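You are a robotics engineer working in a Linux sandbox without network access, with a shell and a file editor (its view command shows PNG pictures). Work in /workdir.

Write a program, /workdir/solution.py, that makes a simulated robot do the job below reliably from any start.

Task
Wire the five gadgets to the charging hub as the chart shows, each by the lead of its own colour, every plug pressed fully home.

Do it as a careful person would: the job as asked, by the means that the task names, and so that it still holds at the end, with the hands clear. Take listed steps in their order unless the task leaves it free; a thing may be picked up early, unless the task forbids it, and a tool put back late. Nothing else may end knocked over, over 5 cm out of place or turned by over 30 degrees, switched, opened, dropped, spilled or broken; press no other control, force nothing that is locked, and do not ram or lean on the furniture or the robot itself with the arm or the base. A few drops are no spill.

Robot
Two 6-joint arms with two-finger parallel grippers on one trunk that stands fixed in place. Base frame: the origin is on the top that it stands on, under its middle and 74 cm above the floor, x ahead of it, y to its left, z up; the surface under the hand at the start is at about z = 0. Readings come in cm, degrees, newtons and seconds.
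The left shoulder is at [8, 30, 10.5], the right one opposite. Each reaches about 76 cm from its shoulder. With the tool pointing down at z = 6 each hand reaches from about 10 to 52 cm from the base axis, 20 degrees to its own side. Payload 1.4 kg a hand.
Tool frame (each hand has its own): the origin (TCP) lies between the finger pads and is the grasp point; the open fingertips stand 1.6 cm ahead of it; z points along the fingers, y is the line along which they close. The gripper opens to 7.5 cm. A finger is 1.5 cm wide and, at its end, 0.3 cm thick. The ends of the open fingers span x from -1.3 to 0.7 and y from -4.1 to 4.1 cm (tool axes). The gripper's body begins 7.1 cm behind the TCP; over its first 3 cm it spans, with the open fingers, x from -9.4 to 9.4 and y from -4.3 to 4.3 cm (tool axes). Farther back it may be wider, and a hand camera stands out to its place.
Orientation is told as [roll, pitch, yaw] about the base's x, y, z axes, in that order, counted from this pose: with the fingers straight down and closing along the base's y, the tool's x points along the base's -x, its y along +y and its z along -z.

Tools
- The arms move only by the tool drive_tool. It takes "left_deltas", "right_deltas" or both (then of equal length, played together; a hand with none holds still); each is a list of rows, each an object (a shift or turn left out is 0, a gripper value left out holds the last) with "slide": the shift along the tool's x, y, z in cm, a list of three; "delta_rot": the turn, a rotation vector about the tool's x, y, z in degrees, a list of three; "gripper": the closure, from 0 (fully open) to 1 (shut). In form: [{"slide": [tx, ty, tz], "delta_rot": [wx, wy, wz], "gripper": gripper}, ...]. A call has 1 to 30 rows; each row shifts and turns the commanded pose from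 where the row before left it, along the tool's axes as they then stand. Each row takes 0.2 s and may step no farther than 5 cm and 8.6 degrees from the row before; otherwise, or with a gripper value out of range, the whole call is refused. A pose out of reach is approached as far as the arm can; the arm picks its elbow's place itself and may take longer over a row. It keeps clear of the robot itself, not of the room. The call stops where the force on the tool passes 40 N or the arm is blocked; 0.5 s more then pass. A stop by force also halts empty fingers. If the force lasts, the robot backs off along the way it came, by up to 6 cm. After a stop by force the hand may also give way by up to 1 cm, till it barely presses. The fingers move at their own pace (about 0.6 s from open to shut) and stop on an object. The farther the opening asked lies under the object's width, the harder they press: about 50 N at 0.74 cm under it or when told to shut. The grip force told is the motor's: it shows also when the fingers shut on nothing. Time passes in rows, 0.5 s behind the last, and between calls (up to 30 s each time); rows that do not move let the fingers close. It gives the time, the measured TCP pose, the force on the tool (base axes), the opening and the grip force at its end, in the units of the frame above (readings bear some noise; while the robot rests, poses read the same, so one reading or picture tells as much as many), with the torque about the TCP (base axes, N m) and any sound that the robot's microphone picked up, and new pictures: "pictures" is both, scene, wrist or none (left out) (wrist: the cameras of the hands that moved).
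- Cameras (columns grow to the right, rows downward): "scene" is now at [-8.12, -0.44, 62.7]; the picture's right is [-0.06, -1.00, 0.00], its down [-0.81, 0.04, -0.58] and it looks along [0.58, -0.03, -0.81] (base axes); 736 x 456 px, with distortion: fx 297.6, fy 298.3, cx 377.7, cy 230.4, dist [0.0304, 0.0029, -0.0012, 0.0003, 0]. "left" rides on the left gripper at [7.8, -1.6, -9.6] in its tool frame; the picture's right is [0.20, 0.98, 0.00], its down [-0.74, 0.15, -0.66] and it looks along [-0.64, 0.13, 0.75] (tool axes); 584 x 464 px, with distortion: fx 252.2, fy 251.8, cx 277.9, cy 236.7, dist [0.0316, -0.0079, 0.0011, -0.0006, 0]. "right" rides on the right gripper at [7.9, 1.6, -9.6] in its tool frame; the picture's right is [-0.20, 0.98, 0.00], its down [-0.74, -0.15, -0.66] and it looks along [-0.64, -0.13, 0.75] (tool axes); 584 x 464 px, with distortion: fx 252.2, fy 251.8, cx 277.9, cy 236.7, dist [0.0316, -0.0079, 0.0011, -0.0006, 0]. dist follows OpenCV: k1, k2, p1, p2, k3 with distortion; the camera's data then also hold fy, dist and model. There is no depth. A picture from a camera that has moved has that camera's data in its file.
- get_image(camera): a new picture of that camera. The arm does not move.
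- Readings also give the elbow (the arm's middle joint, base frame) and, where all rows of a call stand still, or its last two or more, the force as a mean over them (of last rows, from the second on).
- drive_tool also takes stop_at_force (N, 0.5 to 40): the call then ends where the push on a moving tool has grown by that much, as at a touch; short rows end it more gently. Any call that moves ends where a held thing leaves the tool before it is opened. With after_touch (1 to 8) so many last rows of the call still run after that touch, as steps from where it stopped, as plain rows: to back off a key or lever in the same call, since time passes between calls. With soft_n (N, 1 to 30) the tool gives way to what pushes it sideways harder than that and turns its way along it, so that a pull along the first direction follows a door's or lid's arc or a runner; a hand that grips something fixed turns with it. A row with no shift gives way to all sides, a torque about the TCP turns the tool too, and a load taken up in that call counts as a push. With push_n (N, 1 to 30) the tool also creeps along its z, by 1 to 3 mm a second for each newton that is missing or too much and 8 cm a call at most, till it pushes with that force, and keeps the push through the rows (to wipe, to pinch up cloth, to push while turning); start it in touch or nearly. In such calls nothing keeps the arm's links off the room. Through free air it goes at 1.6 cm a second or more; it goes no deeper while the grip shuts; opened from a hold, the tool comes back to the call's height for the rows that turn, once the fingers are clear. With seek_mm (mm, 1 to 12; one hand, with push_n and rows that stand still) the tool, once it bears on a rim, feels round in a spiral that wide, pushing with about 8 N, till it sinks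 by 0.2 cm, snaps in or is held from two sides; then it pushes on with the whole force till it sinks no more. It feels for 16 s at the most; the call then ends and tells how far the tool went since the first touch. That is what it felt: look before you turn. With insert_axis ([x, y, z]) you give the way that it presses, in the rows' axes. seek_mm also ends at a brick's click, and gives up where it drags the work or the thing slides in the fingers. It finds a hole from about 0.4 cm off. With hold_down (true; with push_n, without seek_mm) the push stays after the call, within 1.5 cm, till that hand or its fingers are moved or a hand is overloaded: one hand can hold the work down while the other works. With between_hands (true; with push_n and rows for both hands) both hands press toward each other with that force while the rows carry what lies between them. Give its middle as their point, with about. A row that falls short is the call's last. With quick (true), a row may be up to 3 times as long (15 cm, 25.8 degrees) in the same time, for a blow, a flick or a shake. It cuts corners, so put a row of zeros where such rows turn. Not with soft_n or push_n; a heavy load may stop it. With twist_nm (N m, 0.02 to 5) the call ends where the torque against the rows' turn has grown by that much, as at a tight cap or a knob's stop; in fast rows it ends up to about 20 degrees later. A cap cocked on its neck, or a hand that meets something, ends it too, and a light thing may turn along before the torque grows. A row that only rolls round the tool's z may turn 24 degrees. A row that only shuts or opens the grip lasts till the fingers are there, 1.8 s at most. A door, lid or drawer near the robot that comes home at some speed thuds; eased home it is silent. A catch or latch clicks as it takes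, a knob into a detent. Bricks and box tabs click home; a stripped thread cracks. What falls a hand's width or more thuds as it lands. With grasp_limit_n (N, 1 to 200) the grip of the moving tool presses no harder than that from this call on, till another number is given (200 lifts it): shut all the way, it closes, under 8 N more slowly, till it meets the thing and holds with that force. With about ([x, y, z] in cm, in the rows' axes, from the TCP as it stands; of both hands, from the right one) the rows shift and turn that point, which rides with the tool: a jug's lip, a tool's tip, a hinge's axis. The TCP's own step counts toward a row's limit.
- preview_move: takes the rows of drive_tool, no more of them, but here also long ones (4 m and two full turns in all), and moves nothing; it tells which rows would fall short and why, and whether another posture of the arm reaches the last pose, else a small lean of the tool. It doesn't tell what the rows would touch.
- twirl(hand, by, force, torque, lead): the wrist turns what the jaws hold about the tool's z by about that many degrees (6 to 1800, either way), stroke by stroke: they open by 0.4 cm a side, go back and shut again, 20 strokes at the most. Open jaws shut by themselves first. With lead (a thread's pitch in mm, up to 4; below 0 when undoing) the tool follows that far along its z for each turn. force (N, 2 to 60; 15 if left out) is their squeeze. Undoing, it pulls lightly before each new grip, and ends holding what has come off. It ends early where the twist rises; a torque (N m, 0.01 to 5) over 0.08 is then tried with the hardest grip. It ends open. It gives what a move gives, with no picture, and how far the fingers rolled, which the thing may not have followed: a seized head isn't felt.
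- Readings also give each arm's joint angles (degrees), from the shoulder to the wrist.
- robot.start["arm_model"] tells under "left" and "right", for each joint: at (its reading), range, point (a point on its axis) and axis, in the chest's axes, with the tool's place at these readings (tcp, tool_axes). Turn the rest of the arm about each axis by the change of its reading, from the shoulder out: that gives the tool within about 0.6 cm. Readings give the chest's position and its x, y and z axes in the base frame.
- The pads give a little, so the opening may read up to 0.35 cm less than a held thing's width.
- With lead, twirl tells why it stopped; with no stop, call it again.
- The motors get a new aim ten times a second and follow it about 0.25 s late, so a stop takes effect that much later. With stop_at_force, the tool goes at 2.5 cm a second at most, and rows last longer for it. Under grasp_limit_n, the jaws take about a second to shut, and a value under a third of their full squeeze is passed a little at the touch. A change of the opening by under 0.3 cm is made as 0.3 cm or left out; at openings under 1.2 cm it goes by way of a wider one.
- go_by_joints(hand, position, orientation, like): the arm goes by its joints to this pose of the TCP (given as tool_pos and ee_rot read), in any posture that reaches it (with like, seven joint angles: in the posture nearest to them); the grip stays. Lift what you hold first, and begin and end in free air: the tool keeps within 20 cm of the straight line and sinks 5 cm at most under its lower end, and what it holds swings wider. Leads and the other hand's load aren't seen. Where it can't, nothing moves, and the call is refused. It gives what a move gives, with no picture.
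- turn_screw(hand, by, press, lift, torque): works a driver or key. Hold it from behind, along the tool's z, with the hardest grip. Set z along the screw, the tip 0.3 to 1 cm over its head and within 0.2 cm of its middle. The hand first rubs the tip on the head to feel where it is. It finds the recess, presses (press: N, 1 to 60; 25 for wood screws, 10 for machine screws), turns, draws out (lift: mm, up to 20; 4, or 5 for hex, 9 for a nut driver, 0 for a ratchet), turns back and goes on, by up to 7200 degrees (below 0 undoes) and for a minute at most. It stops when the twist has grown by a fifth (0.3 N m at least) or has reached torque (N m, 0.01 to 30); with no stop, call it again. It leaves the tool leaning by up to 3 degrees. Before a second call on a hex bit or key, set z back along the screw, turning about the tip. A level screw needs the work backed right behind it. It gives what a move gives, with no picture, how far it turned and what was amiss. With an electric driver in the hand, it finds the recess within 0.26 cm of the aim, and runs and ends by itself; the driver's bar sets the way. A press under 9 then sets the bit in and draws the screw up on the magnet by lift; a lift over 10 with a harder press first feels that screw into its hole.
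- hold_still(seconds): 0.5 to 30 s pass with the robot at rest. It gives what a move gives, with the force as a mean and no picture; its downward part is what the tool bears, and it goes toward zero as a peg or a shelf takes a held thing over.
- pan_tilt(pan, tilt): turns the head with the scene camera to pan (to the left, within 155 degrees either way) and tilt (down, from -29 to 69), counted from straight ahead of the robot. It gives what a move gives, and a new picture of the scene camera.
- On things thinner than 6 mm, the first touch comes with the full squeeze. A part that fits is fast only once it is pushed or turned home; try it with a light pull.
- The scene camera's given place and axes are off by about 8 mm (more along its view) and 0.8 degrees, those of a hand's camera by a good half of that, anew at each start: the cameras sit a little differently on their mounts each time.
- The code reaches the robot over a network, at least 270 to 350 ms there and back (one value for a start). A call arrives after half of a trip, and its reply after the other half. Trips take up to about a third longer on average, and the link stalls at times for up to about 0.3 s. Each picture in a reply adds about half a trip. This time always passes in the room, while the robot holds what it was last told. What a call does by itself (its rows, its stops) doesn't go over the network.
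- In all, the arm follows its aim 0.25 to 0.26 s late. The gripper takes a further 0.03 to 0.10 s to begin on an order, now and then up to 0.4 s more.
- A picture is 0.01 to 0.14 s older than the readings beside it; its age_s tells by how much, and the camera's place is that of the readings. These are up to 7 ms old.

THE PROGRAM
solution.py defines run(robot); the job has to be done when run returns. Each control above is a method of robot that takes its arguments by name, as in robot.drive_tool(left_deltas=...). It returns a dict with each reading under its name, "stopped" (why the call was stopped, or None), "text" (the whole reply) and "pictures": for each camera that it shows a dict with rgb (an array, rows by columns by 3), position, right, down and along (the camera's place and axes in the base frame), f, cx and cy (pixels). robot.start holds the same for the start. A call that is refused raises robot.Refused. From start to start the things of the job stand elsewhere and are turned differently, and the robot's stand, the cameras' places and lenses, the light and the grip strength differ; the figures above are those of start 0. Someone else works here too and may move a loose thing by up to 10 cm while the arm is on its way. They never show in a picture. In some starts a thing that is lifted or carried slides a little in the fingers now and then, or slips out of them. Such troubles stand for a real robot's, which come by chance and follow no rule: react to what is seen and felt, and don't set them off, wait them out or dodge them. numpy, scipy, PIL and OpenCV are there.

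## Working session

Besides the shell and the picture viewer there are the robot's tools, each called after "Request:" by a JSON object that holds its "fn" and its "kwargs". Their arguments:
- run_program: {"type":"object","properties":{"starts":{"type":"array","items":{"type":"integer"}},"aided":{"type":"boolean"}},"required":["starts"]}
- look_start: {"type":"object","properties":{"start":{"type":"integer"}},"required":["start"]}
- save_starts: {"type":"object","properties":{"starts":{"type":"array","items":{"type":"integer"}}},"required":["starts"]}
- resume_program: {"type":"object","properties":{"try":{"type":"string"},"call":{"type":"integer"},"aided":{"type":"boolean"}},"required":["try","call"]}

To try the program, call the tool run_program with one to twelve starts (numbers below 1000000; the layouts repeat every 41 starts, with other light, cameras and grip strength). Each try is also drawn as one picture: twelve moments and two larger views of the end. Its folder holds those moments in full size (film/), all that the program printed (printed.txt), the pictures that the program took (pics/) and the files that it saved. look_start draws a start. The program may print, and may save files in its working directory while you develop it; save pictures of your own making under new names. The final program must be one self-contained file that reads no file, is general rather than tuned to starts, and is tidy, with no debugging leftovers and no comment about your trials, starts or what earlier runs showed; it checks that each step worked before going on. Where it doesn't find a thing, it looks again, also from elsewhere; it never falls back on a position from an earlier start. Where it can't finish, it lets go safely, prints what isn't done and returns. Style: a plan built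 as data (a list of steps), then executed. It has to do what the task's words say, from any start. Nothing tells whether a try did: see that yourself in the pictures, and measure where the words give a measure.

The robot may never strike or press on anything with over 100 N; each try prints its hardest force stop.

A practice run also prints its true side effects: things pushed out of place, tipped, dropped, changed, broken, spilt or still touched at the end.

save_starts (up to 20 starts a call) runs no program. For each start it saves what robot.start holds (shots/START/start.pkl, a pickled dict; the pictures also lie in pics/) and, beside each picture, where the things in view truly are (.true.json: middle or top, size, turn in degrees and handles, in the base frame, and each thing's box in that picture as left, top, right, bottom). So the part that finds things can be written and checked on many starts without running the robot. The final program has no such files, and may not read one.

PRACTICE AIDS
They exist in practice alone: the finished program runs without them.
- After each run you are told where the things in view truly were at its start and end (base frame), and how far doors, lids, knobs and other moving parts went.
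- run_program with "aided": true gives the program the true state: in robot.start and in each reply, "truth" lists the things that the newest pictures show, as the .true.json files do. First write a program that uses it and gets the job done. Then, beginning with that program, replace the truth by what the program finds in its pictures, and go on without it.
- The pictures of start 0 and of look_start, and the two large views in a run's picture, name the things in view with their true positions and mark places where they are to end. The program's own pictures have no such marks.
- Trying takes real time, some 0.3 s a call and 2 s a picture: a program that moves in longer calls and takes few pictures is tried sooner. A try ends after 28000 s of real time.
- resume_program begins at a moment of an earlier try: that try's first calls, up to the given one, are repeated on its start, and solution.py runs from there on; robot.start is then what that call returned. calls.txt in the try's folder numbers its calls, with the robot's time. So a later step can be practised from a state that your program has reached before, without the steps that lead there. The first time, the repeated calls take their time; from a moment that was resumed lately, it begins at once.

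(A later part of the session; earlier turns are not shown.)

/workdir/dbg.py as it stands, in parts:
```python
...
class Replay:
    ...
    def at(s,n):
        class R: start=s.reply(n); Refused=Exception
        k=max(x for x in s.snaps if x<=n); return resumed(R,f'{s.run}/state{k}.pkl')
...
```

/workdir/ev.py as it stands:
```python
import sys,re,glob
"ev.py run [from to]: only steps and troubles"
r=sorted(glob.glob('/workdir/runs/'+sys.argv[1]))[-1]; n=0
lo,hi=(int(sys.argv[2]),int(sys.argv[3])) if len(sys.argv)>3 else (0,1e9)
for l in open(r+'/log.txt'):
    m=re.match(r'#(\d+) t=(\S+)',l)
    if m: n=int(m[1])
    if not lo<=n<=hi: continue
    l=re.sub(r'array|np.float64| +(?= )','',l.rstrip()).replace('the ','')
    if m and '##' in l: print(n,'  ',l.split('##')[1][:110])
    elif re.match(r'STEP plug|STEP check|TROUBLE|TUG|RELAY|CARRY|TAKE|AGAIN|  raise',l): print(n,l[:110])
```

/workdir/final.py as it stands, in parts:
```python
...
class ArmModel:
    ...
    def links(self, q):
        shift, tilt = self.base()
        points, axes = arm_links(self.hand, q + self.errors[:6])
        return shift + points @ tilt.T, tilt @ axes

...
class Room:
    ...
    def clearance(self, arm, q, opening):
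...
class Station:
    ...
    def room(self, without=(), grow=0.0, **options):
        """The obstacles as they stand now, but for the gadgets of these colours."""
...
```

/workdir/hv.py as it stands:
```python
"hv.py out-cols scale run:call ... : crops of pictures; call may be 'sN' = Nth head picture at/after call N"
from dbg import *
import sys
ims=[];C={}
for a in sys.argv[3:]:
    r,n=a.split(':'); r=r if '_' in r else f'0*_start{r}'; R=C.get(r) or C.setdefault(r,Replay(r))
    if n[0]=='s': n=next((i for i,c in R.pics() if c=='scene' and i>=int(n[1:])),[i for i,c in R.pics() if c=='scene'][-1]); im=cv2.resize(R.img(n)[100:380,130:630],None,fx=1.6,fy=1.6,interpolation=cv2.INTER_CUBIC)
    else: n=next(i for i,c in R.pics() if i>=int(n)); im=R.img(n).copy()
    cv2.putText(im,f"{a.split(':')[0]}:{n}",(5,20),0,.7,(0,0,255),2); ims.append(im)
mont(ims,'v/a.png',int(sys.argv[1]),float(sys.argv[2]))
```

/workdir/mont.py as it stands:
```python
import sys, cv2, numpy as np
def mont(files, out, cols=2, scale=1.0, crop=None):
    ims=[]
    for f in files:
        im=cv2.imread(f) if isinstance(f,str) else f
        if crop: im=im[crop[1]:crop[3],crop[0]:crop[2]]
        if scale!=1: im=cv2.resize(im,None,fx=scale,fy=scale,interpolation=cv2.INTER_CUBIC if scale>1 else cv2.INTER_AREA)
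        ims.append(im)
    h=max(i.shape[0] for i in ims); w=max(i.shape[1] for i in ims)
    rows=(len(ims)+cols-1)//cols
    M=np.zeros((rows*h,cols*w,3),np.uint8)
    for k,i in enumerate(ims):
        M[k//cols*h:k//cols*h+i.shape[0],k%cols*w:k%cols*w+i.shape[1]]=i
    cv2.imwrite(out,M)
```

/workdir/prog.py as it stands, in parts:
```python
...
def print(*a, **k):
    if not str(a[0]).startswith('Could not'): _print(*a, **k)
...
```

View /workdir/v/a.png

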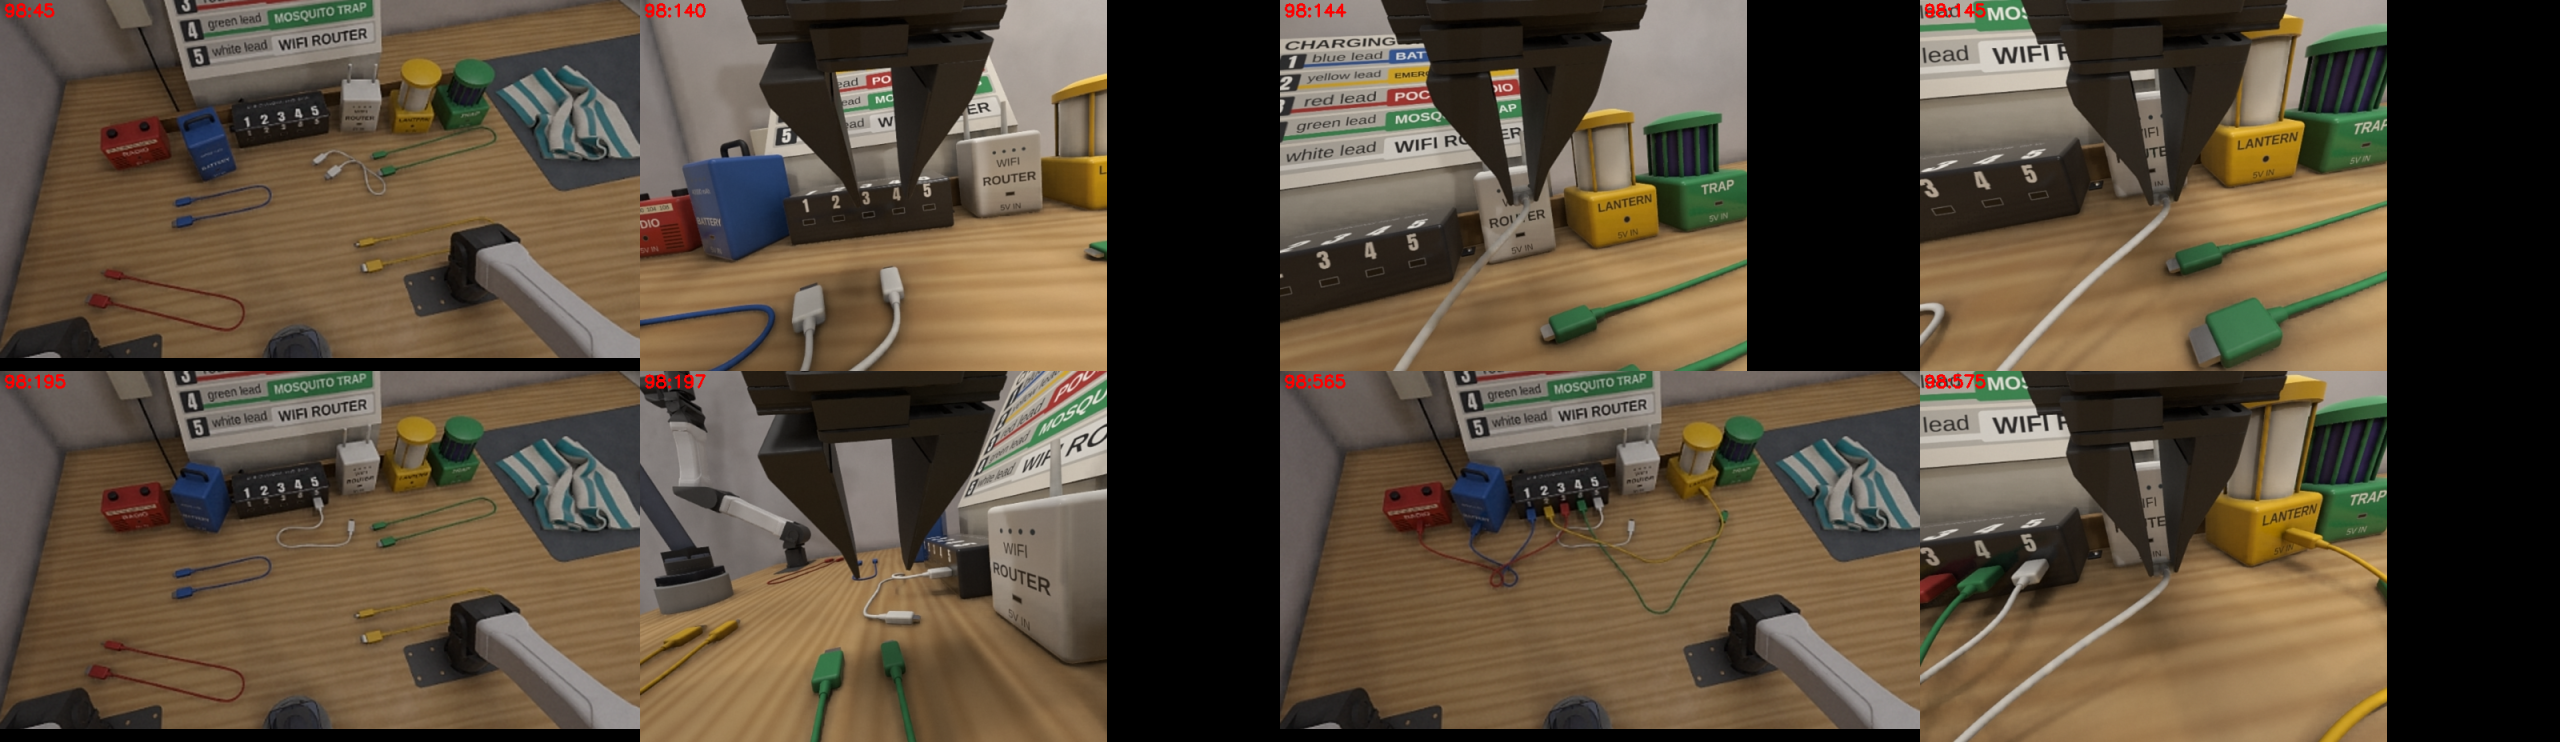

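```bash
cd /workdir && cat > t.py <<'E'
from dbg import *
R=Replay('020_start98')
for n in (197,200,201):
    st=R.at(n); a=st.arms[1]; c,ax=a.model.links(a.q)
    print(n,a.q,'\n',c,'\n',st.room().clearance(a,a.q,3), st.hub, st.gadgets)
E
python3 t.py; grep -h "leant" runs/0[12]*/log.txt | sed 's/.*\(the [a-z]* [a-z ]* leant on [a-z ]*\).*/\1/' | sort | uniq -c; grep -c leant runs/020*/log.txt
```

```text
197 [  -6.4   13.3  103.1   77.5  -40.5 -108.2] 
 [[  7.63 -30.39  10.25]
 [ 13.5  -31.05  35.99]
 [ 16.13 -31.34  41.37]
 [ 38.   -33.7   30.6 ]
 [ 36.41 -33.52  23.37]] 
 2.8521655818103886 [47.34 -5.47  0.  ] {'red': array([48.51, 24.41,  0.1 ]), 'blue': array([ 46.07,  10.65, -25.57]), 'white': array([ 48.28, -22.87,  -0.32]), 'yellow': array([ 47.5 , -34.5 ,   0.67]), 'green': array([ 47.18, -45.48,  -0.57])}
200 [  -6.8   13.8  114.8   59.8  -41.2 -104.5] 
 [[  7.63 -30.41  10.25]
 [ 13.72 -31.14  35.93]
 [ 17.41 -31.57  40.64]
 [ 36.51 -33.76  25.46]
 [ 35.62 -33.64  18.11]] 
 1.0572899480446623 [47.34 -5.47  0.  ] {'red': array([48.51, 24.41,  0.1 ]), 'blue': array([ 46.07,  10.65, -25.57]), 'white': array([ 48.28, -22.87,  -0.32]), 'yellow': array([ 47.5 , -34.5 ,   0.67]), 'green': array([ 47.18, -45.48,  -0.57])}
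201 [  -6.8   13.8  114.8   59.9  -41.2 -104.5] 
 [[  7.63 -30.41  10.25]
 [ 13.72 -31.14  35.93]
 [ 17.41 -31.57  40.64]
 [ 36.51 -33.76  25.46]
 [ 35.61 -33.64  18.11]] 
 1.0630254099992165 [47.34 -5.47  0.  ] {'red': array([48.51, 24.41,  0.1 ]), 'blue': array([ 46.07,  10.65, -25.57]), 'white': array([ 48.28, -22.87,  -0.32]), 'yellow': array([ 47.5 , -34.5 ,   0.67]), 'green': array([ 47.18, -45.48,  -0.57])}
    110 the left forearm leant on something
      9 the right forearm leant on something
runs/020_start82/log.txt:0
runs/020_start83/log.txt:0
runs/020_start84/log.txt:0
runs/020_start86/log.txt:0
runs/020_start87/log.txt:0
runs/020_start89/log.txt:0
runs/020_start90/log.txt:0
runs/020_start92/log.txt:0
runs/020_start93/log.txt:0
runs/020_start96/log.txt:0
runs/020_start98/log.txt:11
runs/020_start99/log.txt:0
```

```bash
cd /workdir && for s in 84 86 87; do echo == $s; python3 ev.py 020_start$s 0 520 | grep -v -e "raise" -e "row 1[12]: arm can't" -e "heard: snap" -e "CARRY white" -e "CARRY blue" | cut -c1-120; done
```

```text
== 84
65 TROUBLE wifi router is no longer where it was
73 TROUBLE wifi router is no longer where it was
75 STEP plug green lead into mosquito trap
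88 RELAY green gadget [ 36.17 -11.91 105.82] [ 35.36 -17.91 0. ] right [-1.99 0. 1.74] [ 0.34 0. -0.94]
112 TUG green gadget [ 35.31 -16.28 31.43] [ 30.95 -19.11 397.43] [ -2.43 -13.79 0. ] right [ 0. 0. -1.]
134 TAKE green gadget [ 33.23 -33.63 -31.25] right
141 TROUBLE mosquito trap is no longer where it was
144 STEP plug green lead into mosquito trap
157 TAKE green gadget [ 46.83 -29.27 1.53] right
163 TROUBLE mosquito trap is no longer where it was
166 STEP plug green lead into port 4
179 TROUBLE no arm gets at hub's socket for green lead
179 STEP plug green lead into port 4
190 TROUBLE no arm gets at hub's socket for green lead
190 STEP plug blue lead into battery pack
191 TAKE blue gadget [27.1 37.09 89.81] left
213 STEP plug blue lead into port 1
217 TAKE blue hub [22.69 36.98 90.49] left
234 STEP plug red lead into pocket radio
240 TAKE red gadget [26.7 43.06 65.34] left
257 STEP plug red lead into port 3
270 TROUBLE no arm gets at hub's socket for red lead
270 STEP plug red lead into port 3
280 TROUBLE no arm gets at hub's socket for red lead
280 STEP plug white lead into wifi router
290 TAKE white gadget [22.11 0.61 93.78] right
299 TROUBLE white plug sits askew in fingers
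302 STEP plug white lead into wifi router
315 TAKE white gadget [27.93 1.86 53.76] right
325 TROUBLE white plug sits askew in fingers
328 STEP plug white lead into port 5
341 TROUBLE no arm gets at hub's socket for white lead
341 STEP plug white lead into port 5
351 TROUBLE no arm gets at hub's socket for white lead
351 STEP plug yellow lead into emergency lantern
352 TAKE yellow gadget [ 23.93 -13.61 82.79] right
371 STEP plug yellow lead into port 2
375 TUG yellow hub [ 19.55 -10.51 76.2 ] [ 18.28 -16.56 442.2 ] [13.16 -4.79 0. ] right [ 0. 0. -1.]
389 TAKE yellow hub [ 33.61 -14.05 46.63] right
397 TROUBLE hub is no longer where it was
400 STEP plug yellow lead into port 2
404 TUG yellow hub [36.7 13.68 42.52] [ 28.29 4.96 414.52] [-4.6 -3.86 0. ] right [ 0.67 0. -0.74]
417 TUG yellow hub [32.08 9.88 40.98] [ 27.46 5.76 406.98] [-4.6 -3.86 0. ] left [ 0. 0. -1.]
432 TAKE yellow hub [27.23 6.35 45.26] right
440 TROUBLE hub is no longer where it was
443 STEP check that every plug is home
450 TROUBLE wifi router is no longer where it was
458 TROUBLE wifi router is no longer where it was
460 STEP plug green lead into mosquito trap
473 TAKE green gadget [ 46.59 -29.13 1.31] right
481 TROUBLE mosquito trap is no longer where it was
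484 STEP plug green lead into mosquito trap
497 TAKE green gadget [ 46.91 -28.83 1.82] right
505 TROUBLE mosquito trap is no longer where it was
508 STEP plug green lead into port 4
== 86
77 TROUBLE wifi router is no longer where it was
86 TROUBLE wifi router is no longer where it was
88 STEP plug blue lead into battery pack
102 TAKE blue gadget [33.51 24.52 50.11] left
131 TROUBLE blue plug does not go into battery pack
134 STEP plug blue lead into battery pack
147 TAKE blue gadget [33.17 21.23 10.69] left
170     ['stopped in row 7 (left hand): force on tool passed its limit at 43 N (readings are from after stop); comman
172 TROUBLE blue plug does not go into battery pack
175 STEP plug blue lead into port 1
181 TAKE blue hub [35.8 33.27 19.97] left
200 STEP plug white lead into wifi router
213 TAKE white gadget [ 28.04 -1.94 111.03] right
229     ['stopped in row 8 (right hand): arm was blocked; commanded pose is now measured one']
231 TROUBLE white plug does not go into wifi router
234 STEP plug white lead into wifi router
249 TUG white gadget [36.87 -8.74 39.21] [ 29.72 -13.85 345.21] [-4.6 3.86 0. ] right [ 0. 0. -1.]
273 TROUBLE no arm gets at gadget's socket for white lead
273 STEP plug white lead into port 5
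274 TAKE white hub [27.01 -1.54 52.99] right
291 STEP plug yellow lead into emergency lantern
297 TAKE yellow gadget [ 26.29 -12.79 111.35] right
317 STEP plug yellow lead into port 2
323 TAKE yellow hub [ 22.48 -15.53 109.59] right
342 STEP plug red lead into pocket radio
346 TUG red gadget [18.62 31.92 66.76] [ 8.21 13.54 420.76] [ 5.64 -2.05 0. ] left [ 0. 0. -1.]
358 TUG red gadget [26.37 33.39 20.72] [16.61 21.15 74.72] [ 3. -5.2 0. ] left [ 0. 0. -1.]
371 RELAY red gadget [ 18.86 24.21 -107.02] [35.41 30.21 0. ] left [-1.99 0.27 1.83] [ 0.34 -0.15 -0.93]
390 TROUBLE red plug for gadget is nowhere to be seen
390 STEP plug red lead into pocket radio
391 TROUBLE red plug for gadget is nowhere to be seen
391 STEP plug red lead into port 3
392 RELAY red hub [ 31.48 32.3 134.88] [32.41 8.3 30. ] left [-0.71 -0. 1.74] [-0.34 0. -0.94]
400 TROUBLE fingers missed red plug
403 STEP plug red lead into port 3
407 RELAY red hub [ 31.41 32.36 131.65] [32.41 8.36 30. ] left [-0.71 -0. 1.74] [-0.34 0. -0.94]
422 TUG red hub [ 5.83 3.51 197.06] [ 13.43 5.95 197.06] [13.16 -4.79 0. ] left [ 0.34 0. -0.94]
435 RELAY red hub [ 15.55 26.42 108.17] [26.41 14.42 0. ] right [-2.65 -0.26 1.75] [ 0.67 0.12 -0.73]
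454 TAKE red hub [26.35 17.23 39.71] left
473 STEP plug green lead into mosquito trap
477 TAKE green gadget [ 38.93 -12.69 45.12] right
497 STEP plug green lead into port 4
503 TUG green hub [ 29.51 -23.73 131.64] [ 34.85 -29.64 119.64] [-3. -5.2 0. ] right [-0.34 0. -0.94]
519 TUG green hub [34.29 -7.41 58.51] [ 31.43 -11.75 418.51] [-1.04 -5.91 0. ] right [ 0. 0. -1.]
== 87
54 CARRY green [ 43.72 3.37 -17.95] [45.81 4.27 0. ] left [-1. 0. 7.4] [ 0.91 0. -0.42] 8
78 TROUBLE gadgets do not stand against rail
82 TROUBLE gadgets do not stand against rail
82 STEP plug green lead into mosquito trap
83 TAKE green gadget [37.07 22.13 91.94] right
103 STEP plug green lead into port 4
112 TROUBLE no arm gets at hub's socket for green lead
112 STEP plug green lead into port 4
118 TROUBLE no arm gets at hub's socket for green lead
118 STEP plug white lead into wifi router
124 TROUBLE no arm gets at gadget's socket for white lead
124 STEP plug white lead into wifi router
130 TROUBLE no arm gets at gadget's socket for white lead
130 STEP plug white lead into port 5
136 TROUBLE no arm gets at hub's socket for white lead
136 STEP plug white lead into port 5
142 TROUBLE no arm gets at hub's socket for white lead
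142 STEP plug yellow lead into emergency lantern
143 RELAY yellow gadget [ 24.33 23.08 106.5 ] [35.31 23.08 15. ] right [-2.65 -0.26 1.75] [ 0.67 0.12 -0.73]
160 TAKE yellow gadget [34.46 24.1 60.46] left
179 STEP plug yellow lead into port 2
183 RELAY yellow hub [20.15 22.23 93.12] [29.31 28.23 15. ] left [-1.4 -0.25 1.69] [ 0. 0.16 -0.99]
199 TAKE yellow hub [29.62 29.16 32.93] left
207 TROUBLE hub is no longer where it was
210 STEP plug yellow lead into port 2
214 RELAY yellow hub [36.75 49.23 50.82] [32.31 46.23 0. ] left [-1.99 0.27 1.83] [ 0.34 -0.15 -0.93]
229 TAKE yellow hub [32.25 46.82 31.5 ] left
237 TROUBLE hub is no longer where it was
240 STEP plug red lead into pocket radio
244 TAKE red gadget [14.57 69.42 77.56] left
264 STEP plug red lead into port 3
275 TROUBLE no arm gets at hub's socket for red lead
275 STEP plug red lead into port 3
281 TROUBLE no arm gets at hub's socket for red lead
281 STEP plug blue lead into battery pack
282 TUG blue gadget [ 31.02 73.61 117.48] [ 36.36 63.79 477.48] [-5. -8.66 0. ] left [ 0.34 0. -0.94]
296 TUG blue gadget [35.96 69.36 25.71] [28.76 61.58 85.71] [ 1.04 -5.91 0. ] left [ 0. 0. -1.]
309 TAKE blue gadget [30.73 63.86 88.99] left
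334 TROUBLE blue plug does not go into battery pack
337 STEP plug blue lead into battery pack
341 TAKE blue gadget [41.46 61.62 6.92] left
362 STEP plug blue lead into port 1
366 TAKE blue hub [25.04 39.16 55. ] left
383 STEP check that every plug is home
391 TROUBLE gadgets do not stand against rail
395 TROUBLE gadgets do not stand against rail
395 STEP plug yellow lead into port 2
396 TUG yellow hub [37.76 48.11 52.2 ] [ 27.58 35.55 400.2 ] [-5. -8.66 0. ] left [ 0.67 0. -0.74]
410 RELAY yellow hub [31.62 40.59 61.64] [ 32.31 43.59 -30. ] left [-2.65 0.26 1.75] [ 0.67 -0.12 -0.73]
426 RELAY yellow hub [33.16 44.44 17.83] [ 32.31 44.44 -15. ] left [-2.65 0.26 1.75] [ 0.67 -0.12 -0.73]
443 RELAY yellow hub [33.06 44.98 23.78] [ 32.31 44.98 -15. ] left [-2.65 0.26 1.75] [ 0.67 -0.12 -0.73]
460 RELAY yellow hub [32.73 45.48 20.43] [ 32.31 45.48 -15. ] left [-2.65 0.26 1.75] [ 0.67 -0.12 -0.73]
475 RELAY yellow hub [32.65 46.06 26.36] [32.31 46.06 15. ] left [-2.65 0.26 1.75] [ 0.67 -0.12 -0.73]
486 TROUBLE yellow plug does not lie as it should
488 STEP plug yellow lead into port 2
492 RELAY yellow hub [32.51 46.01 22.18] [ 32.31 46.01 -15. ] left [-2.65 0.26 1.75] [ 0.67 -0.12 -0.73]
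507 RELAY yellow hub [32.82 46.36 20.18] [32.31 46.36 0. ] left [-2.65 0.26 1.75] [ 0.67 -0.12 -0.73]
```

```bash
cd /workdir && for s in 89 92 96 99; do echo == $s; python3 ev.py 020_start$s 0 480 | grep -v -e "raise" -e "row 1[12]: arm can't" -e "heard: snap" -e "CARRY white" -e "CARRY blue" | cut -c1-110; done
```

```text
== 89
56 CARRY red [42.79 24.5 12.16] [37.2 29.69 0. ] left [0. 0. 6.4] [ 0. 0. -1.] 10
83 TROUBLE battery pack is no longer where it was
94 TROUBLE battery pack is no longer where it was
96 STEP plug white lead into wifi router
100 TAKE white gadget [32.99 -2.73 76.56] right
119 STEP plug white lead into port 5
123 TAKE white hub [28.96 -1.11 75.18] right
141 STEP plug red lead into pocket radio
145 RELAY red gadget [ 23.07 38.42 110.14] [32.3 35.42 0. ] left [-1.4 0. 1.6] [ 0. 0. -1.]
162 TAKE red gadget [32.15 36.09 40.53] left
180 STEP plug red lead into port 3
190     ['right hand out of reach, approached as far as arm can: row 1 (row 1: joint 4 at its end (1 is at sho
190 TROUBLE right arm stopped: it fell short
191 STEP plug red lead into port 3
210 TROUBLE no arm gets at hub's socket for red lead
210 STEP plug green lead into mosquito trap
211 TUG green gadget [ 32.15 -10.06 84.05] [ 31.61 -15.23 444.05] [ 2.43 -13.79 0. ] right [ 0. 0. -1.]
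227 TAKE green gadget [ 36.15 -12.3 92.06] right
249 STEP plug green lead into port 4
255 TAKE green hub [ 34.16 -22.75 73.4 ] right
273 STEP plug blue lead into battery pack
287 TUG blue gadget [32.7 28.16 91.15] [ 33.77 23.24 487.15] [-7.66 -6.43 0. ] left [-0.34 0. -0.94]
309 TUG blue gadget [ 24.01 21.39 113.56] [ 26.57 16.93 503.56] [ -2.43 -13.79 0. ] left [-0.34 0. -0.94]
333 TROUBLE right arm does not fold
334 STEP plug blue lead into battery pack
347 TUG blue gadget [ 20.8 7.84 137.71] [ 24.73 4.47 515.71] [4.6 3.86 0. ] right [-0.67 0. -0.74]
373 RELAY blue gadget [ 24.55 11.19 139.17] [20.3 11.19 0. ] right [-1.99 0. 1.74] [ 0.34 0. -0.94]
400 TAKE blue gadget [20.22 11.06 0.69] left
420 STEP plug blue lead into port 1
426 TROUBLE no arm gets at hub's socket for blue lead
426 STEP plug blue lead into port 1
429 TROUBLE no arm gets at hub's socket for blue lead
429 STEP plug yellow lead into emergency lantern
430 TROUBLE no hand can get at yellow plug
430 STEP plug yellow lead into emergency lantern
431 TROUBLE no hand can get at yellow plug
431 STEP plug yellow lead into port 2
434 TROUBLE no arm gets at hub's socket for yellow lead
434 STEP plug yellow lead into port 2
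437 TROUBLE no arm gets at hub's socket for yellow lead
437 STEP check that every plug is home
439 STEP plug yellow lead into emergency lantern
440 TROUBLE no hand can get at yellow plug
440 STEP plug yellow lead into emergency lantern
441 TROUBLE no hand can get at yellow plug
441 STEP plug yellow lead into port 2
444 TROUBLE no arm gets at hub's socket for yellow lead
444 STEP plug yellow lead into port 2
447 TROUBLE no arm gets at hub's socket for yellow lead
447 STEP plug blue lead into port 1
450 TROUBLE no arm gets at hub's socket for blue lead
450 STEP plug blue lead into port 1
453 TROUBLE no arm gets at hub's socket for blue lead
453 STEP plug red lead into port 3
456 TROUBLE no arm gets at hub's socket for red lead
456 STEP plug red lead into port 3
459 TROUBLE no arm gets at hub's socket for red lead
459 STEP check that every plug is home
461 STEP plug yellow lead into emergency lantern
462 TROUBLE no hand can get at yellow plug
462 STEP plug yellow lead into emergency lantern
463 TROUBLE no hand can get at yellow plug
463 STEP plug yellow lead into port 2
466 TROUBLE no arm gets at hub's socket for yellow lead
466 STEP plug yellow lead into port 2
469 TROUBLE no arm gets at hub's socket for yellow lead
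469 STEP plug blue lead into port 1
472 TROUBLE no arm gets at hub's socket for blue lead
472 STEP plug blue lead into port 1
475 TROUBLE no arm gets at hub's socket for blue lead
475 STEP plug red lead into port 3
478 TROUBLE no arm gets at hub's socket for red lead
478 STEP plug red lead into port 3
== 92
71 TROUBLE wifi router is no longer where it was
79 TROUBLE wifi router is no longer where it was
81 STEP plug green lead into mosquito trap
85 RELAY green gadget [35.67 -7.38 83.19] [ 35.35 -13.38 0. ] right [-2.65 0.26 1.75] [ 0.67 -0.12 -0.73]
102 TAKE green gadget [35.78 -9.94 32.62] right
120 STEP plug green lead into port 4
124 TAKE green hub [ 30.48 -10.26 75.72] right
141 STEP plug red lead into pocket radio
145 TAKE red gadget [32.03 36.49 60.02] left
164 STEP plug red lead into port 3
168 TAKE red hub [28.32 38.92 53.18] left
187 STEP plug white lead into wifi router
202 TAKE white gadget [25.46 3.92 82.49] right
218     ['stopped in row 6 (right hand): force on tool passed its limit at 43 N (readings are from after stop)
220 TROUBLE white plug does not go into wifi router
223 STEP plug white lead into wifi router
236 TAKE white gadget [36.1 -5.41 3.26] right
244 TROUBLE wifi router is no longer where it was
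247 STEP plug white lead into port 5
251 TAKE white hub [ 23.6 1.44 102.35] right
269 STEP plug yellow lead into emergency lantern
273 TUG yellow gadget [ 22.1 -15.08 81.21] [ 21.48 -20.23 441.21] [ 5. -8.66 0. ] right [ 0. 0. -1.]
285 TAKE yellow gadget [ 27.34 -23.68 78.43] right
302 STEP plug yellow lead into port 2
306 RELAY yellow hub [ 17.36 -14.74 83.27] [23.35 -5.74 0. ] right [-1.4 -0.25 1.69] [ 0. 0.16 -0.99]
321 TAKE yellow hub [23.48 -4.48 36.6 ] right
339 STEP plug blue lead into battery pack
352 RELAY blue gadget [ 31.99 29.67 106.61] [32.35 32.67 0. ] left [-1.4 0. 1.6] [ 0. 0. -1.]
378 TAKE blue gadget [32.36 34.55 18.02] left
395     ['stopped in row 3 (left hand): force on tool passed its limit at 46 N (readings are from after stop);
397 TROUBLE blue plug does not go into battery pack
400 STEP plug blue lead into battery pack
413 TAKE blue gadget [36.17 11.61 10.9 ] left
420 TROUBLE blue plug sits askew in fingers
423 STEP plug blue lead into port 1
427 TAKE blue hub [24.48 29.8 86.95] right
446 STEP check that every plug is home
454 TROUBLE wifi router is no longer where it was
462 TROUBLE wifi router is no longer where it was
464 STEP plug blue lead into battery pack
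477 TAKE blue gadget [ 40.38 -12.87 -43.73] left
== 96
56 CARRY red [44.29 12.18 27.15] [37.29 19.72 0. ] left [-0. 0.22 6.4 ] [ 0. -0.26 -0.97] 13
79 TROUBLE battery pack is no longer where it was
90 TROUBLE battery pack is no longer where it was
92 STEP plug green lead into mosquito trap
96 TUG green gadget [ 47.02 -20.14 108.5 ] [ 39.54 -30.11 390.5 ] [-13.16 -4.79 0. ] right [ 0.67 0. -0.74]
110 TUG green gadget [ 46.89 -20.12 117.68] [ 39.04 -30.48 387.68] [-10.72 -9. 0. ] right [ 0.67 0. -0.74]
124 TUG green gadget [ 46.92 -20.29 99.14] [ 38.66 -34.25 429.14] [-10. 0. 0.] right [ 0.67 0. -0.74]
138 TUG green gadget [ 41.34 -24.3 80.25] [ 39.09 -29.73 386.25] [ -7. -12.12 0. ] right [ 0.67 0. -0.74]
152 RELAY green gadget [ 36.8 -32.95 97.9 ] [ 35.39 -38.95 15. ] right [-1.4 0. 1.6] [ 0. 0. -1.]
169 TAKE green gadget [ 35.8 -38.05 35.4 ] right
188 STEP plug green lead into port 4
201 TROUBLE no arm gets at hub's socket for green lead
201 STEP plug green lead into port 4
211 TROUBLE no arm gets at hub's socket for green lead
211 STEP plug white lead into wifi router
221 TAKE white gadget [24.8 -3.15 61.98] right
240 STEP plug white lead into port 5
255 TROUBLE no arm gets at hub's socket for white lead
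255 STEP plug white lead into port 5
265 TROUBLE no arm gets at hub's socket for white lead
265 STEP plug red lead into pocket radio
266 RELAY red gadget [ 23.13 27.57 115.56] [32.39 24.57 0. ] left [-1.4 -0.25 1.69] [ 0. 0.16 -0.99]
283 TAKE red gadget [32.43 25.28 32.2 ] left
302 STEP plug red lead into port 3
316 TROUBLE no arm gets at hub's socket for red lead
316 STEP plug red lead into port 3
328 TROUBLE no arm gets at hub's socket for red lead
328 STEP plug yellow lead into emergency lantern
329 RELAY yellow gadget [ 22.04 -25.78 84.58] [ 32.39 -25.78 0. ] right [-1.4 0. 1.6] [ 0. 0. -1.]
347 TAKE yellow gadget [ 32.21 -25.1 34.21] right
374 STEP plug yellow lead into port 2
392 TROUBLE no arm gets at hub's socket for yellow lead
392 STEP plug yellow lead into port 2
402 TROUBLE no arm gets at hub's socket for yellow lead
402 STEP plug blue lead into battery pack
412 RELAY blue gadget [46.07 33.87 74.59] [35.39 18.87 0. ] left [-1.4 0. 1.6] [ 0. 0. -1.]
437 TAKE blue gadget [ 35.61 18.38 -13.81] left
455 STEP plug blue lead into port 1
461 TROUBLE no arm gets at hub's socket for blue lead
461 STEP plug blue lead into port 1
464 TROUBLE no arm gets at hub's socket for blue lead
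464 STEP check that every plug is home
466 STEP plug green lead into port 4
469 TROUBLE no arm gets at hub's socket for green lead
469 STEP plug green lead into port 4
472 TROUBLE no arm gets at hub's socket for green lead
472 STEP plug blue lead into port 1
475 TROUBLE no arm gets at hub's socket for blue lead
475 STEP plug blue lead into port 1
478 TROUBLE no arm gets at hub's socket for blue lead
478 STEP plug red lead into port 3
== 99
56     ['stopped in row 4 (right hand): force on tool passed its limit at 40 N (readings are from after stop);
56 TROUBLE right arm stopped: stopped in row 4 (right hand): force on tool passed its limit at 40 N (readings 
62 CARRY green [ 45.79 -44.86 -23.29] [ 45.93 -44.86 0. ] right [-0.97 -0.26 7.4 ] [ 0.88 0.23 -0.42] 10
86 TROUBLE battery pack is no longer where it was
88 STEP plug green lead into mosquito trap
92 RELAY green gadget [ 36.63 -16.29 122.16] [ 35.43 -25.29 15. ] right [-1.4 0. 1.6] [ 0. 0. -1.]
108 TAKE green gadget [ 35.93 -25.06 34.64] right
127 STEP plug green lead into port 4
131 RELAY green hub [ 32.73 -22.03 111.39] [ 35.43 -16.03 0. ] right [-1.99 0. 1.74] [ 0.34 0. -0.94]
147 TUG green hub [ 40.68 -13.37 18.42] [ 33.22 -16.07 30.42] [-7.66 -6.43 0. ] right [ 0. 0. -1.]
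161 TUG green hub [ 25.17 -43.37 150.95] [ 32.3 -46.88 180.95] [ 7. 12.12 0. ] right [-0.67 0. -0.74]
173 RELAY green hub [ 27.46 -21.13 122.84] [ 35.43 -15.13 0. ] right [-1.99 0. 1.74] [ 0.34 0. -0.94]
188 TAKE green hub [ 34.98 -14.62 63.59] right
207 STEP plug red lead into pocket radio
211 TAKE red gadget [34.09 35.17 91.85] left
230 STEP plug red lead into port 3
234 TAKE red hub [29.71 34.96 90.71] left
252 STEP plug white lead into wifi router
256 TAKE white gadget [27.49 -5.41 77.13] right
279 STEP plug white lead into port 5
283 TAKE white hub [ 23.08 -4.69 103.11] right
301 STEP plug blue lead into battery pack
316 RELAY blue gadget [31.61 15.27 91.53] [32.43 21.27 30. ] right [-2.65 0.26 1.75] [ 0.67 -0.12 -0.73]
342 TAKE blue gadget [32.31 22.11 59.6 ] left
371 TROUBLE blue plug does not go into battery pack
374 STEP plug blue lead into battery pack
390 TAKE blue gadget [31.31 4.06 15.31] left
396 TROUBLE battery pack is no longer where it was
399 STEP plug blue lead into port 1
403 TAKE blue hub [25.53 21.64 78.8 ] right
423 STEP plug yellow lead into emergency lantern
427 TAKE yellow gadget [ 18.42 -17.81 95.54] right
446 STEP plug yellow lead into port 2
450 RELAY yellow hub [ 14.09 -18.15 90.65] [26.43 -9.15 30. ] left [-0.05 -0. 1.66] [-0.67 0. -0.74]
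465 TAKE yellow hub [27.14 -8.82 52.37] right
```

```bash
cd /workdir && python3 hv.py 3 0.8 84:s44 86:s44 87:s44 89:s44 92:s44 96:s44 99:s44 83:s7 93:s44
```

```text
(no output)
```

View /workdir/v/a.png

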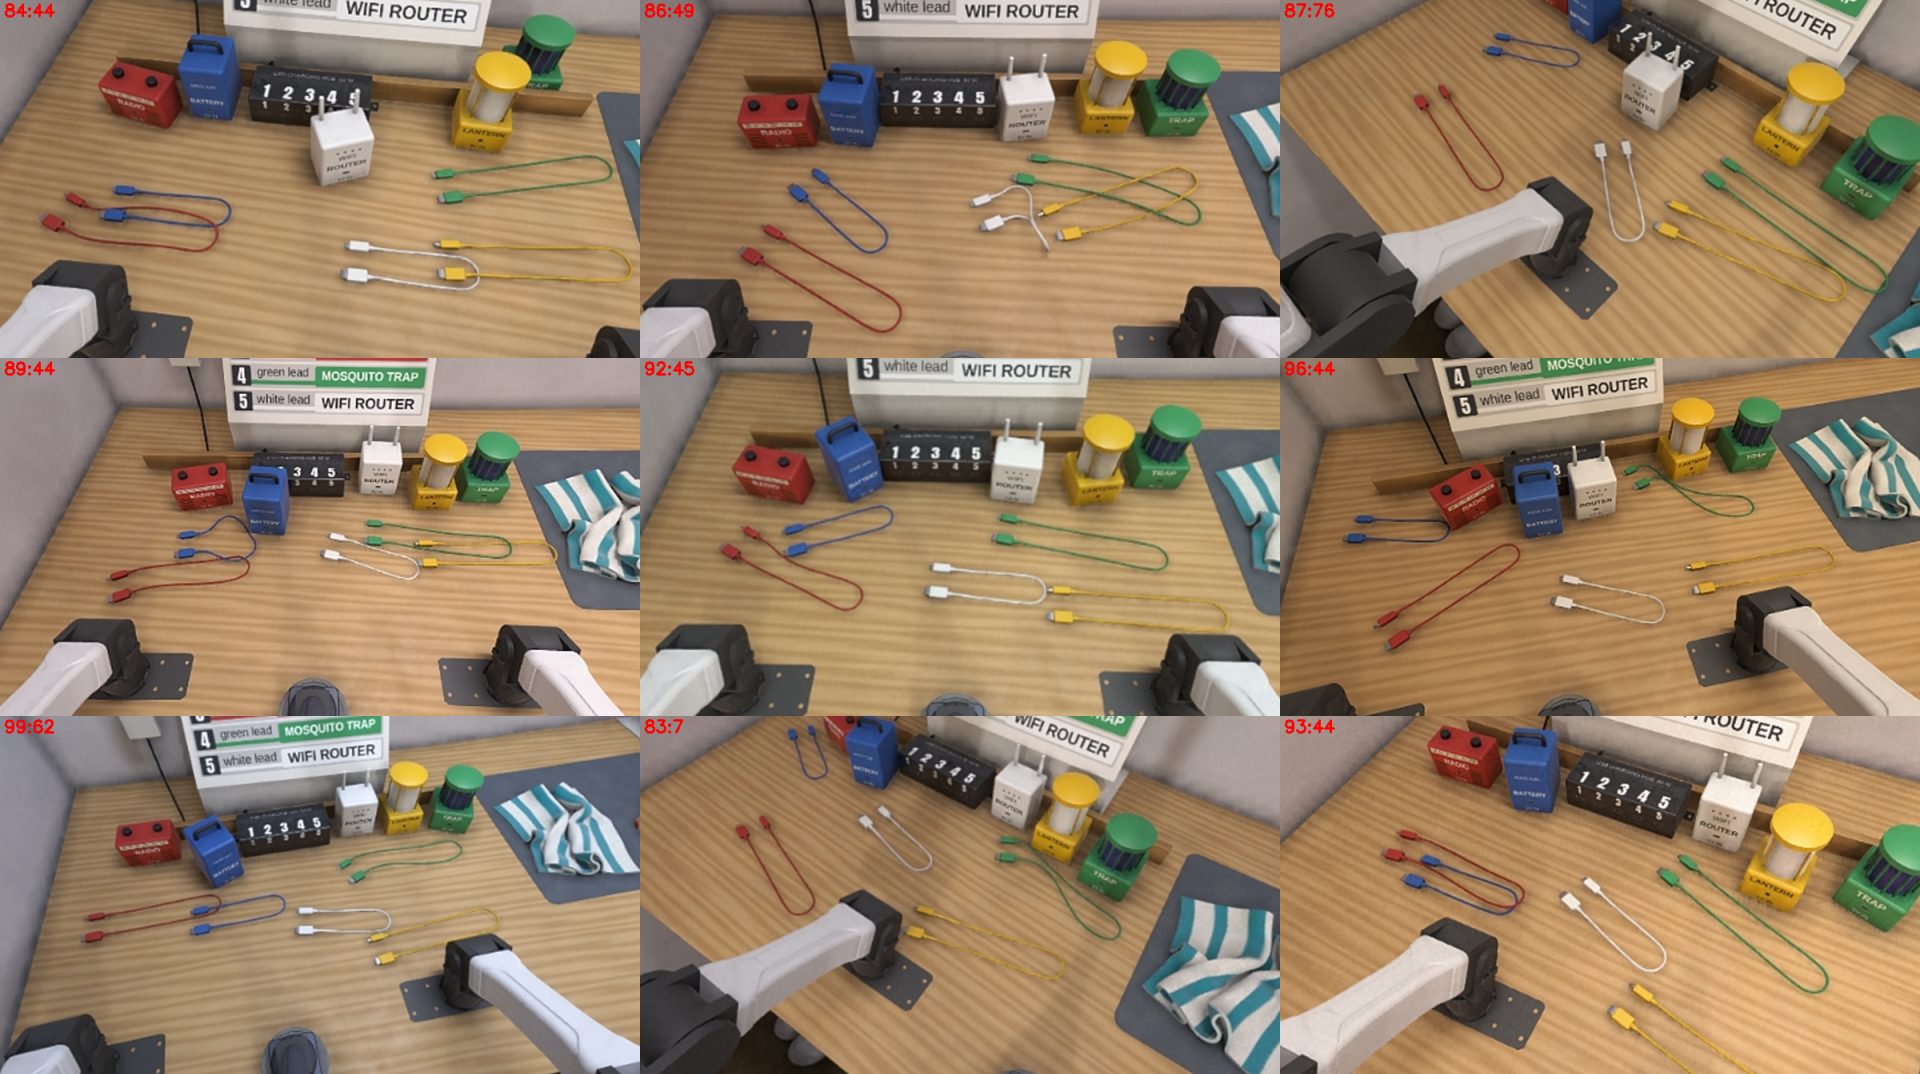

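```bash
cd /workdir && ls runs/020_start98/ runs/020_start98/film | head -40 | tr '\n' ' '; grep -B1 -A1 -m6 "leant" runs/020_start98/log.txt | cut -c1-200 | head -12; python3 - <<'E'
import cv2,glob,numpy as np
from mont import mont
f=sorted(glob.glob('/workdir/runs/020_start98/film/*'))
print(cv2.imread(f[0]).shape)
mont([cv2.imread(x) for x in f[:12]],'v/a.png',4,0.6)
E
```

```text
runs/020_start98/: calls.pkl calls.txt film film.png log.txt pics printed.txt solution.py state10.pkl state101.pkl state112.pkl state120.pkl state137.pkl state153.pkl state170.pkl state194.pkl state207.pkl state221.pkl state243.pkl state244.pkl state252.pkl state270.pkl state271.pkl state279.pkl state312.pkl state336.pkl state352.pkl state367.pkl state383.pkl state406.pkl state425.pkl state44.pkl state45.pkl state450.pkl state467.pkl state490.pkl state505.pkl state521.pkl state543.pkl #2 t=3.2 go_by_joints
#3 t=6.6  ## ["left hand out of reach, approached as far as the arm can: row 12 (row 12: the arm can't take that pose from this posture; short by 4.2 cm and 0.0 degrees)", 'the left forearm leant on s
l 22 [23.54 30.36 61.73] [ 32.8 -15.4 -15.4 -27.2  31.4 -17.9] [ 2.9  3.  -1.6] 7.5
  raise the left arm stopped: it fell short
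#4 t=8.1 go_by_joints ## ['the left forearm leant on something, up to 30 N']
#5 t=13.3 
--
r 1 [ 34.96 -25.85   3.34] [ 0.2  0.4 -1.2  0.5 -0.6 -0.5] [-0.5 -0.4 -1.4] 2.97
#200 t=545.6  ## ['the right forearm leant on something, up to 17 N']
r 5 [ 35.74 -25.89   2.79] [-0.1  2.6  1.7 -1.  -0.4 -0. ] [-1.6  0.3  2.9] 2.97
down [ 0.86 -0.06  1.13] [-1.6  0.3  2.9]
#201 t=546.8  ## ['the right forearm leant on something, up to 18 N']
(400, 640, 3)
```

View /workdir/v/a.png

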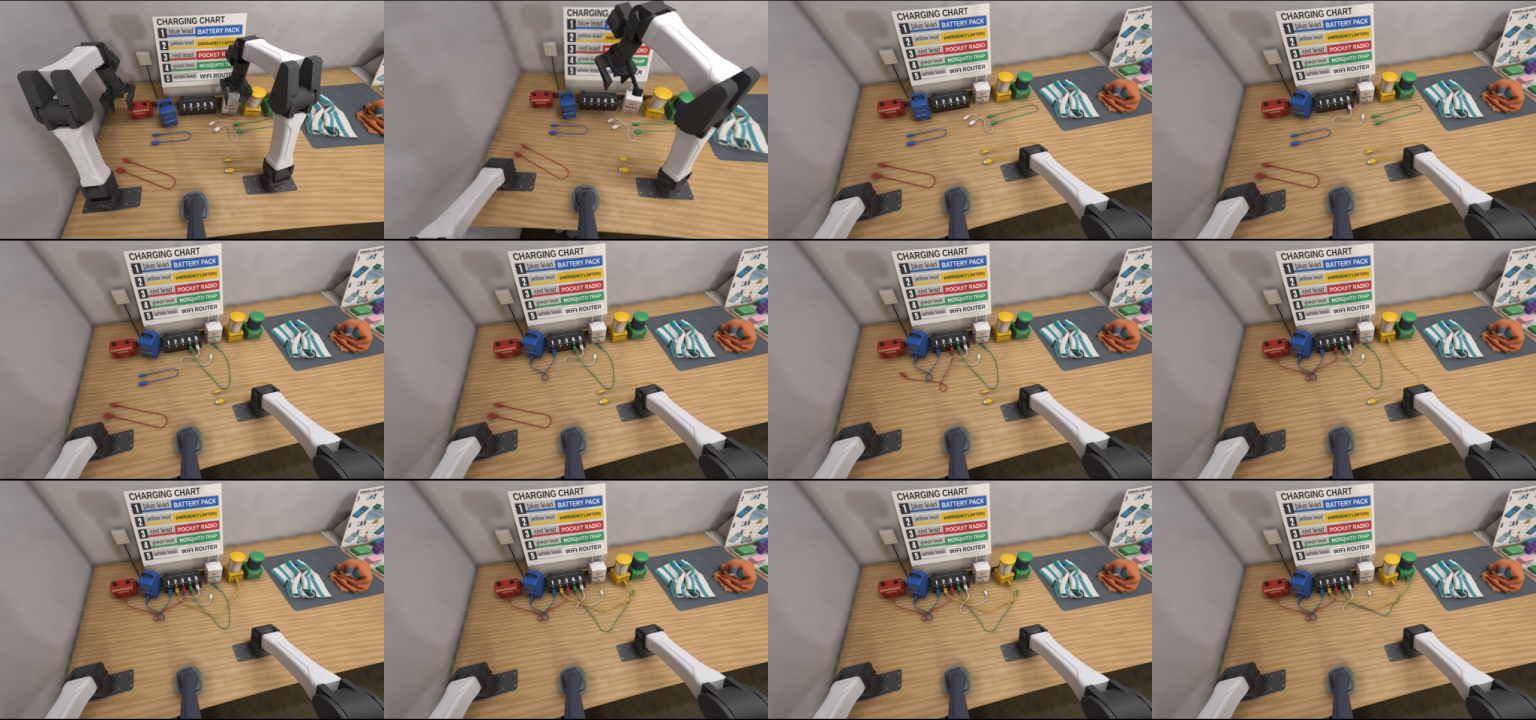

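```bash
cd /workdir && grep -l "like" runs/*/solution.py | head; grep -n "like *=" runs/00*/solution.py runs/01[0-4]*/solution.py | cut -c1-220 | sort -u -t: -k3 | head; for s in runs/020*; do echo -n "$s $(grep -c "row 1[12]: the arm can" $s/log.txt)/$(grep -c go_by_joints $s/log.txt) "; done; echo; grep -h -A1 "row 1[12]: the arm can" runs/020*/log.txt | grep '^[lr] ' | awk '{print}' | cut -c1-90 | shuf -n 14 --random-source=<(yes)
```

```text
runs/011_start53/solution.py
runs/011_start54/solution.py
runs/011_start55/solution.py
runs/011_start56/solution.py
runs/011_start59/solution.py
runs/011_start60/solution.py
runs/011_start63/solution.py
runs/011_start66/solution.py
runs/012_start0/solution.py
runs/012_start43/solution.py
runs/012_start0/solution.py:1025:                          like=[0.0, q[1], 0.0, q[2], q[3], 90.0, 0.0])
runs/020_start82 1/19 runs/020_start83 0/2 runs/020_start84 15/94 runs/020_start86 34/99 runs/020_start87 2/33 runs/020_start89 19/47 runs/020_start90 0/69 runs/020_start92 9/66 runs/020_start93 4/25 runs/020_start96 13/44 runs/020_start98 20/60 runs/020_start99 1/30 
l 22 [20.38 29.55 63.18] [-7.9 20.1 12.1 40.2 -6.9  2.9] [-0.3  0.3 -2.6] 7.5
l 22 [23.56 29.76 60.58] [ 5.6 19.3 13.2 39.2  4.9 -2.3] [-0.2  0.4 -2.3] 2.64
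l 22 [24.06 30.31 60.15] [-17.  -15.1 -14.3 -33.2 -14.7   7.6] [ 0.2 -1.1  1.3] 7.47
r 22 [ 23.03 -30.04  60.95] [ 26.   20.4  12.4  42.7  23.  -12.7] [-1.1 -0.4  1.1] 3.01
r 22 [ 21.56 -29.94  61.76] [ 9.9 19.9 13.2 38.7  9.4 -4.2] [ 0.1 -0.9 -0.8] 2.88
r 22 [ 21.29 -29.99  62.53] [15.2 19.7 13.7 40.4 13.6 -6.6] [-0.5  0.3  0.9] 5.25
r 22 [ 22.94 -30.56  61.5 ] [ 14.6 -16.1 -13.2 -34.2  12.6  -6.2] [ 0.8  0.7 -0.3] 2.67
l 22 [22.35 29.78 61.8 ] [ 11.7 -15.6 -13.3 -33.9  10.9  -5.4] [-0.1 -0.1  0.1] 5.3
l 22 [21.49 29.49 62.09] [-8.2 20.  12.5 40.1 -7.9  3.9] [-0.1 -0.7 -0.6] 5.3
r 22 [ 22.96 -29.66  61.57] [-14.9 -16.3 -12.9 -34.3 -12.7   6.6] [ 0.8 -0.9  0.1] 2.01
r 22 [ 22.46 -29.5   61.74] [-12.3 -15.5 -13.1 -34.6 -10.7   5.6] [ 0.2  1.6 -0.4] 7.46
r 22 [ 23.43 -30.47  60.35] [-5.3 20.  12.6 39.4 -4.5  2.1] [-0.2 -0.4 -1.1] 2.9
l 22 [22.61 30.   61.23] [ -9.7 -15.2 -14.1 -34.   -8.2   4. ] [ 0.7 -0.4 -0.1] 7.48
r 22 [ 23.55 -29.72  61.39] [-15.6 -15.8 -13.5 -33.5 -13.7   6.9] [ 0.3  0.2 -1. ] 7.5
```

```bash
cd /workdir && sed -n 1015,1035p runs/012_start0/solution.py; cat runs/012_start0/printed.txt | head -20 | cut -c1-300; head -30 runs/012_start0/log.txt | cut -c1-300; cat runs/012_start0/calls.txt | head -8 | cut -c1-250
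```

```text
        self.station.other(self).park(room)
        if self.parked:
            self.fold(READY)
        self.follow(self.route(self.q, goal, room, max(self.opening, opening or 0)), opening=opening, **options)

    def fold(self, q):
        """Goes between READY and PARKED.  The wrist passes over the arm's base, which only a joint move can."""
        position, axes = forward(self.hand, q)
        orientation = Rotation.from_matrix(axes @ DOWN).as_euler("xyz", degrees=True)
        self.station.call("go_by_joints", hand=self.hand, position=position.tolist(), orientation=orientation.tolist(),
                          like=[0.0, q[1], 0.0, q[2], q[3], 90.0, 0.0])
        note("fold", self.q)  #DEV
        if abs(self.q - q).max() > 10:
            self.told = self.q
            raise Trouble(f"the {self.hand} arm did not fold")
        self.told, self.parked = q, q is PARKED

    def park(self, room):
        if not self.parked:
            self.drive(self.route(self.q, READY, room, self.opening))
            self.fold(PARKED)
Traceback (most recent call last):
  File "solution.py", line 1060, in call
    self.reply = getattr(self.robot, name)(**arguments)
                 ~~~~~~~~~~~~~~~~~~~~~~~~~^^^^^^^^^^^^^
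  File "solution.py", line 1395, in f
    r = getattr(s._r, name)(**k); s.n += 1; _pickle.dump((name, k, r), s.f); s.f.flush()
Refused: it found no way there; nothing moved

The above exception was the direct cause of the following exception:

Traceback (most recent call last):
#1 t=2.2 
l 7 [32.51 29.86 30.88] [ 0.1 -0.3  0.1 -0.3 -0.3  0.1] [0.7 0.7 1.5] 7.5
1 2.2 s drive_tool
```

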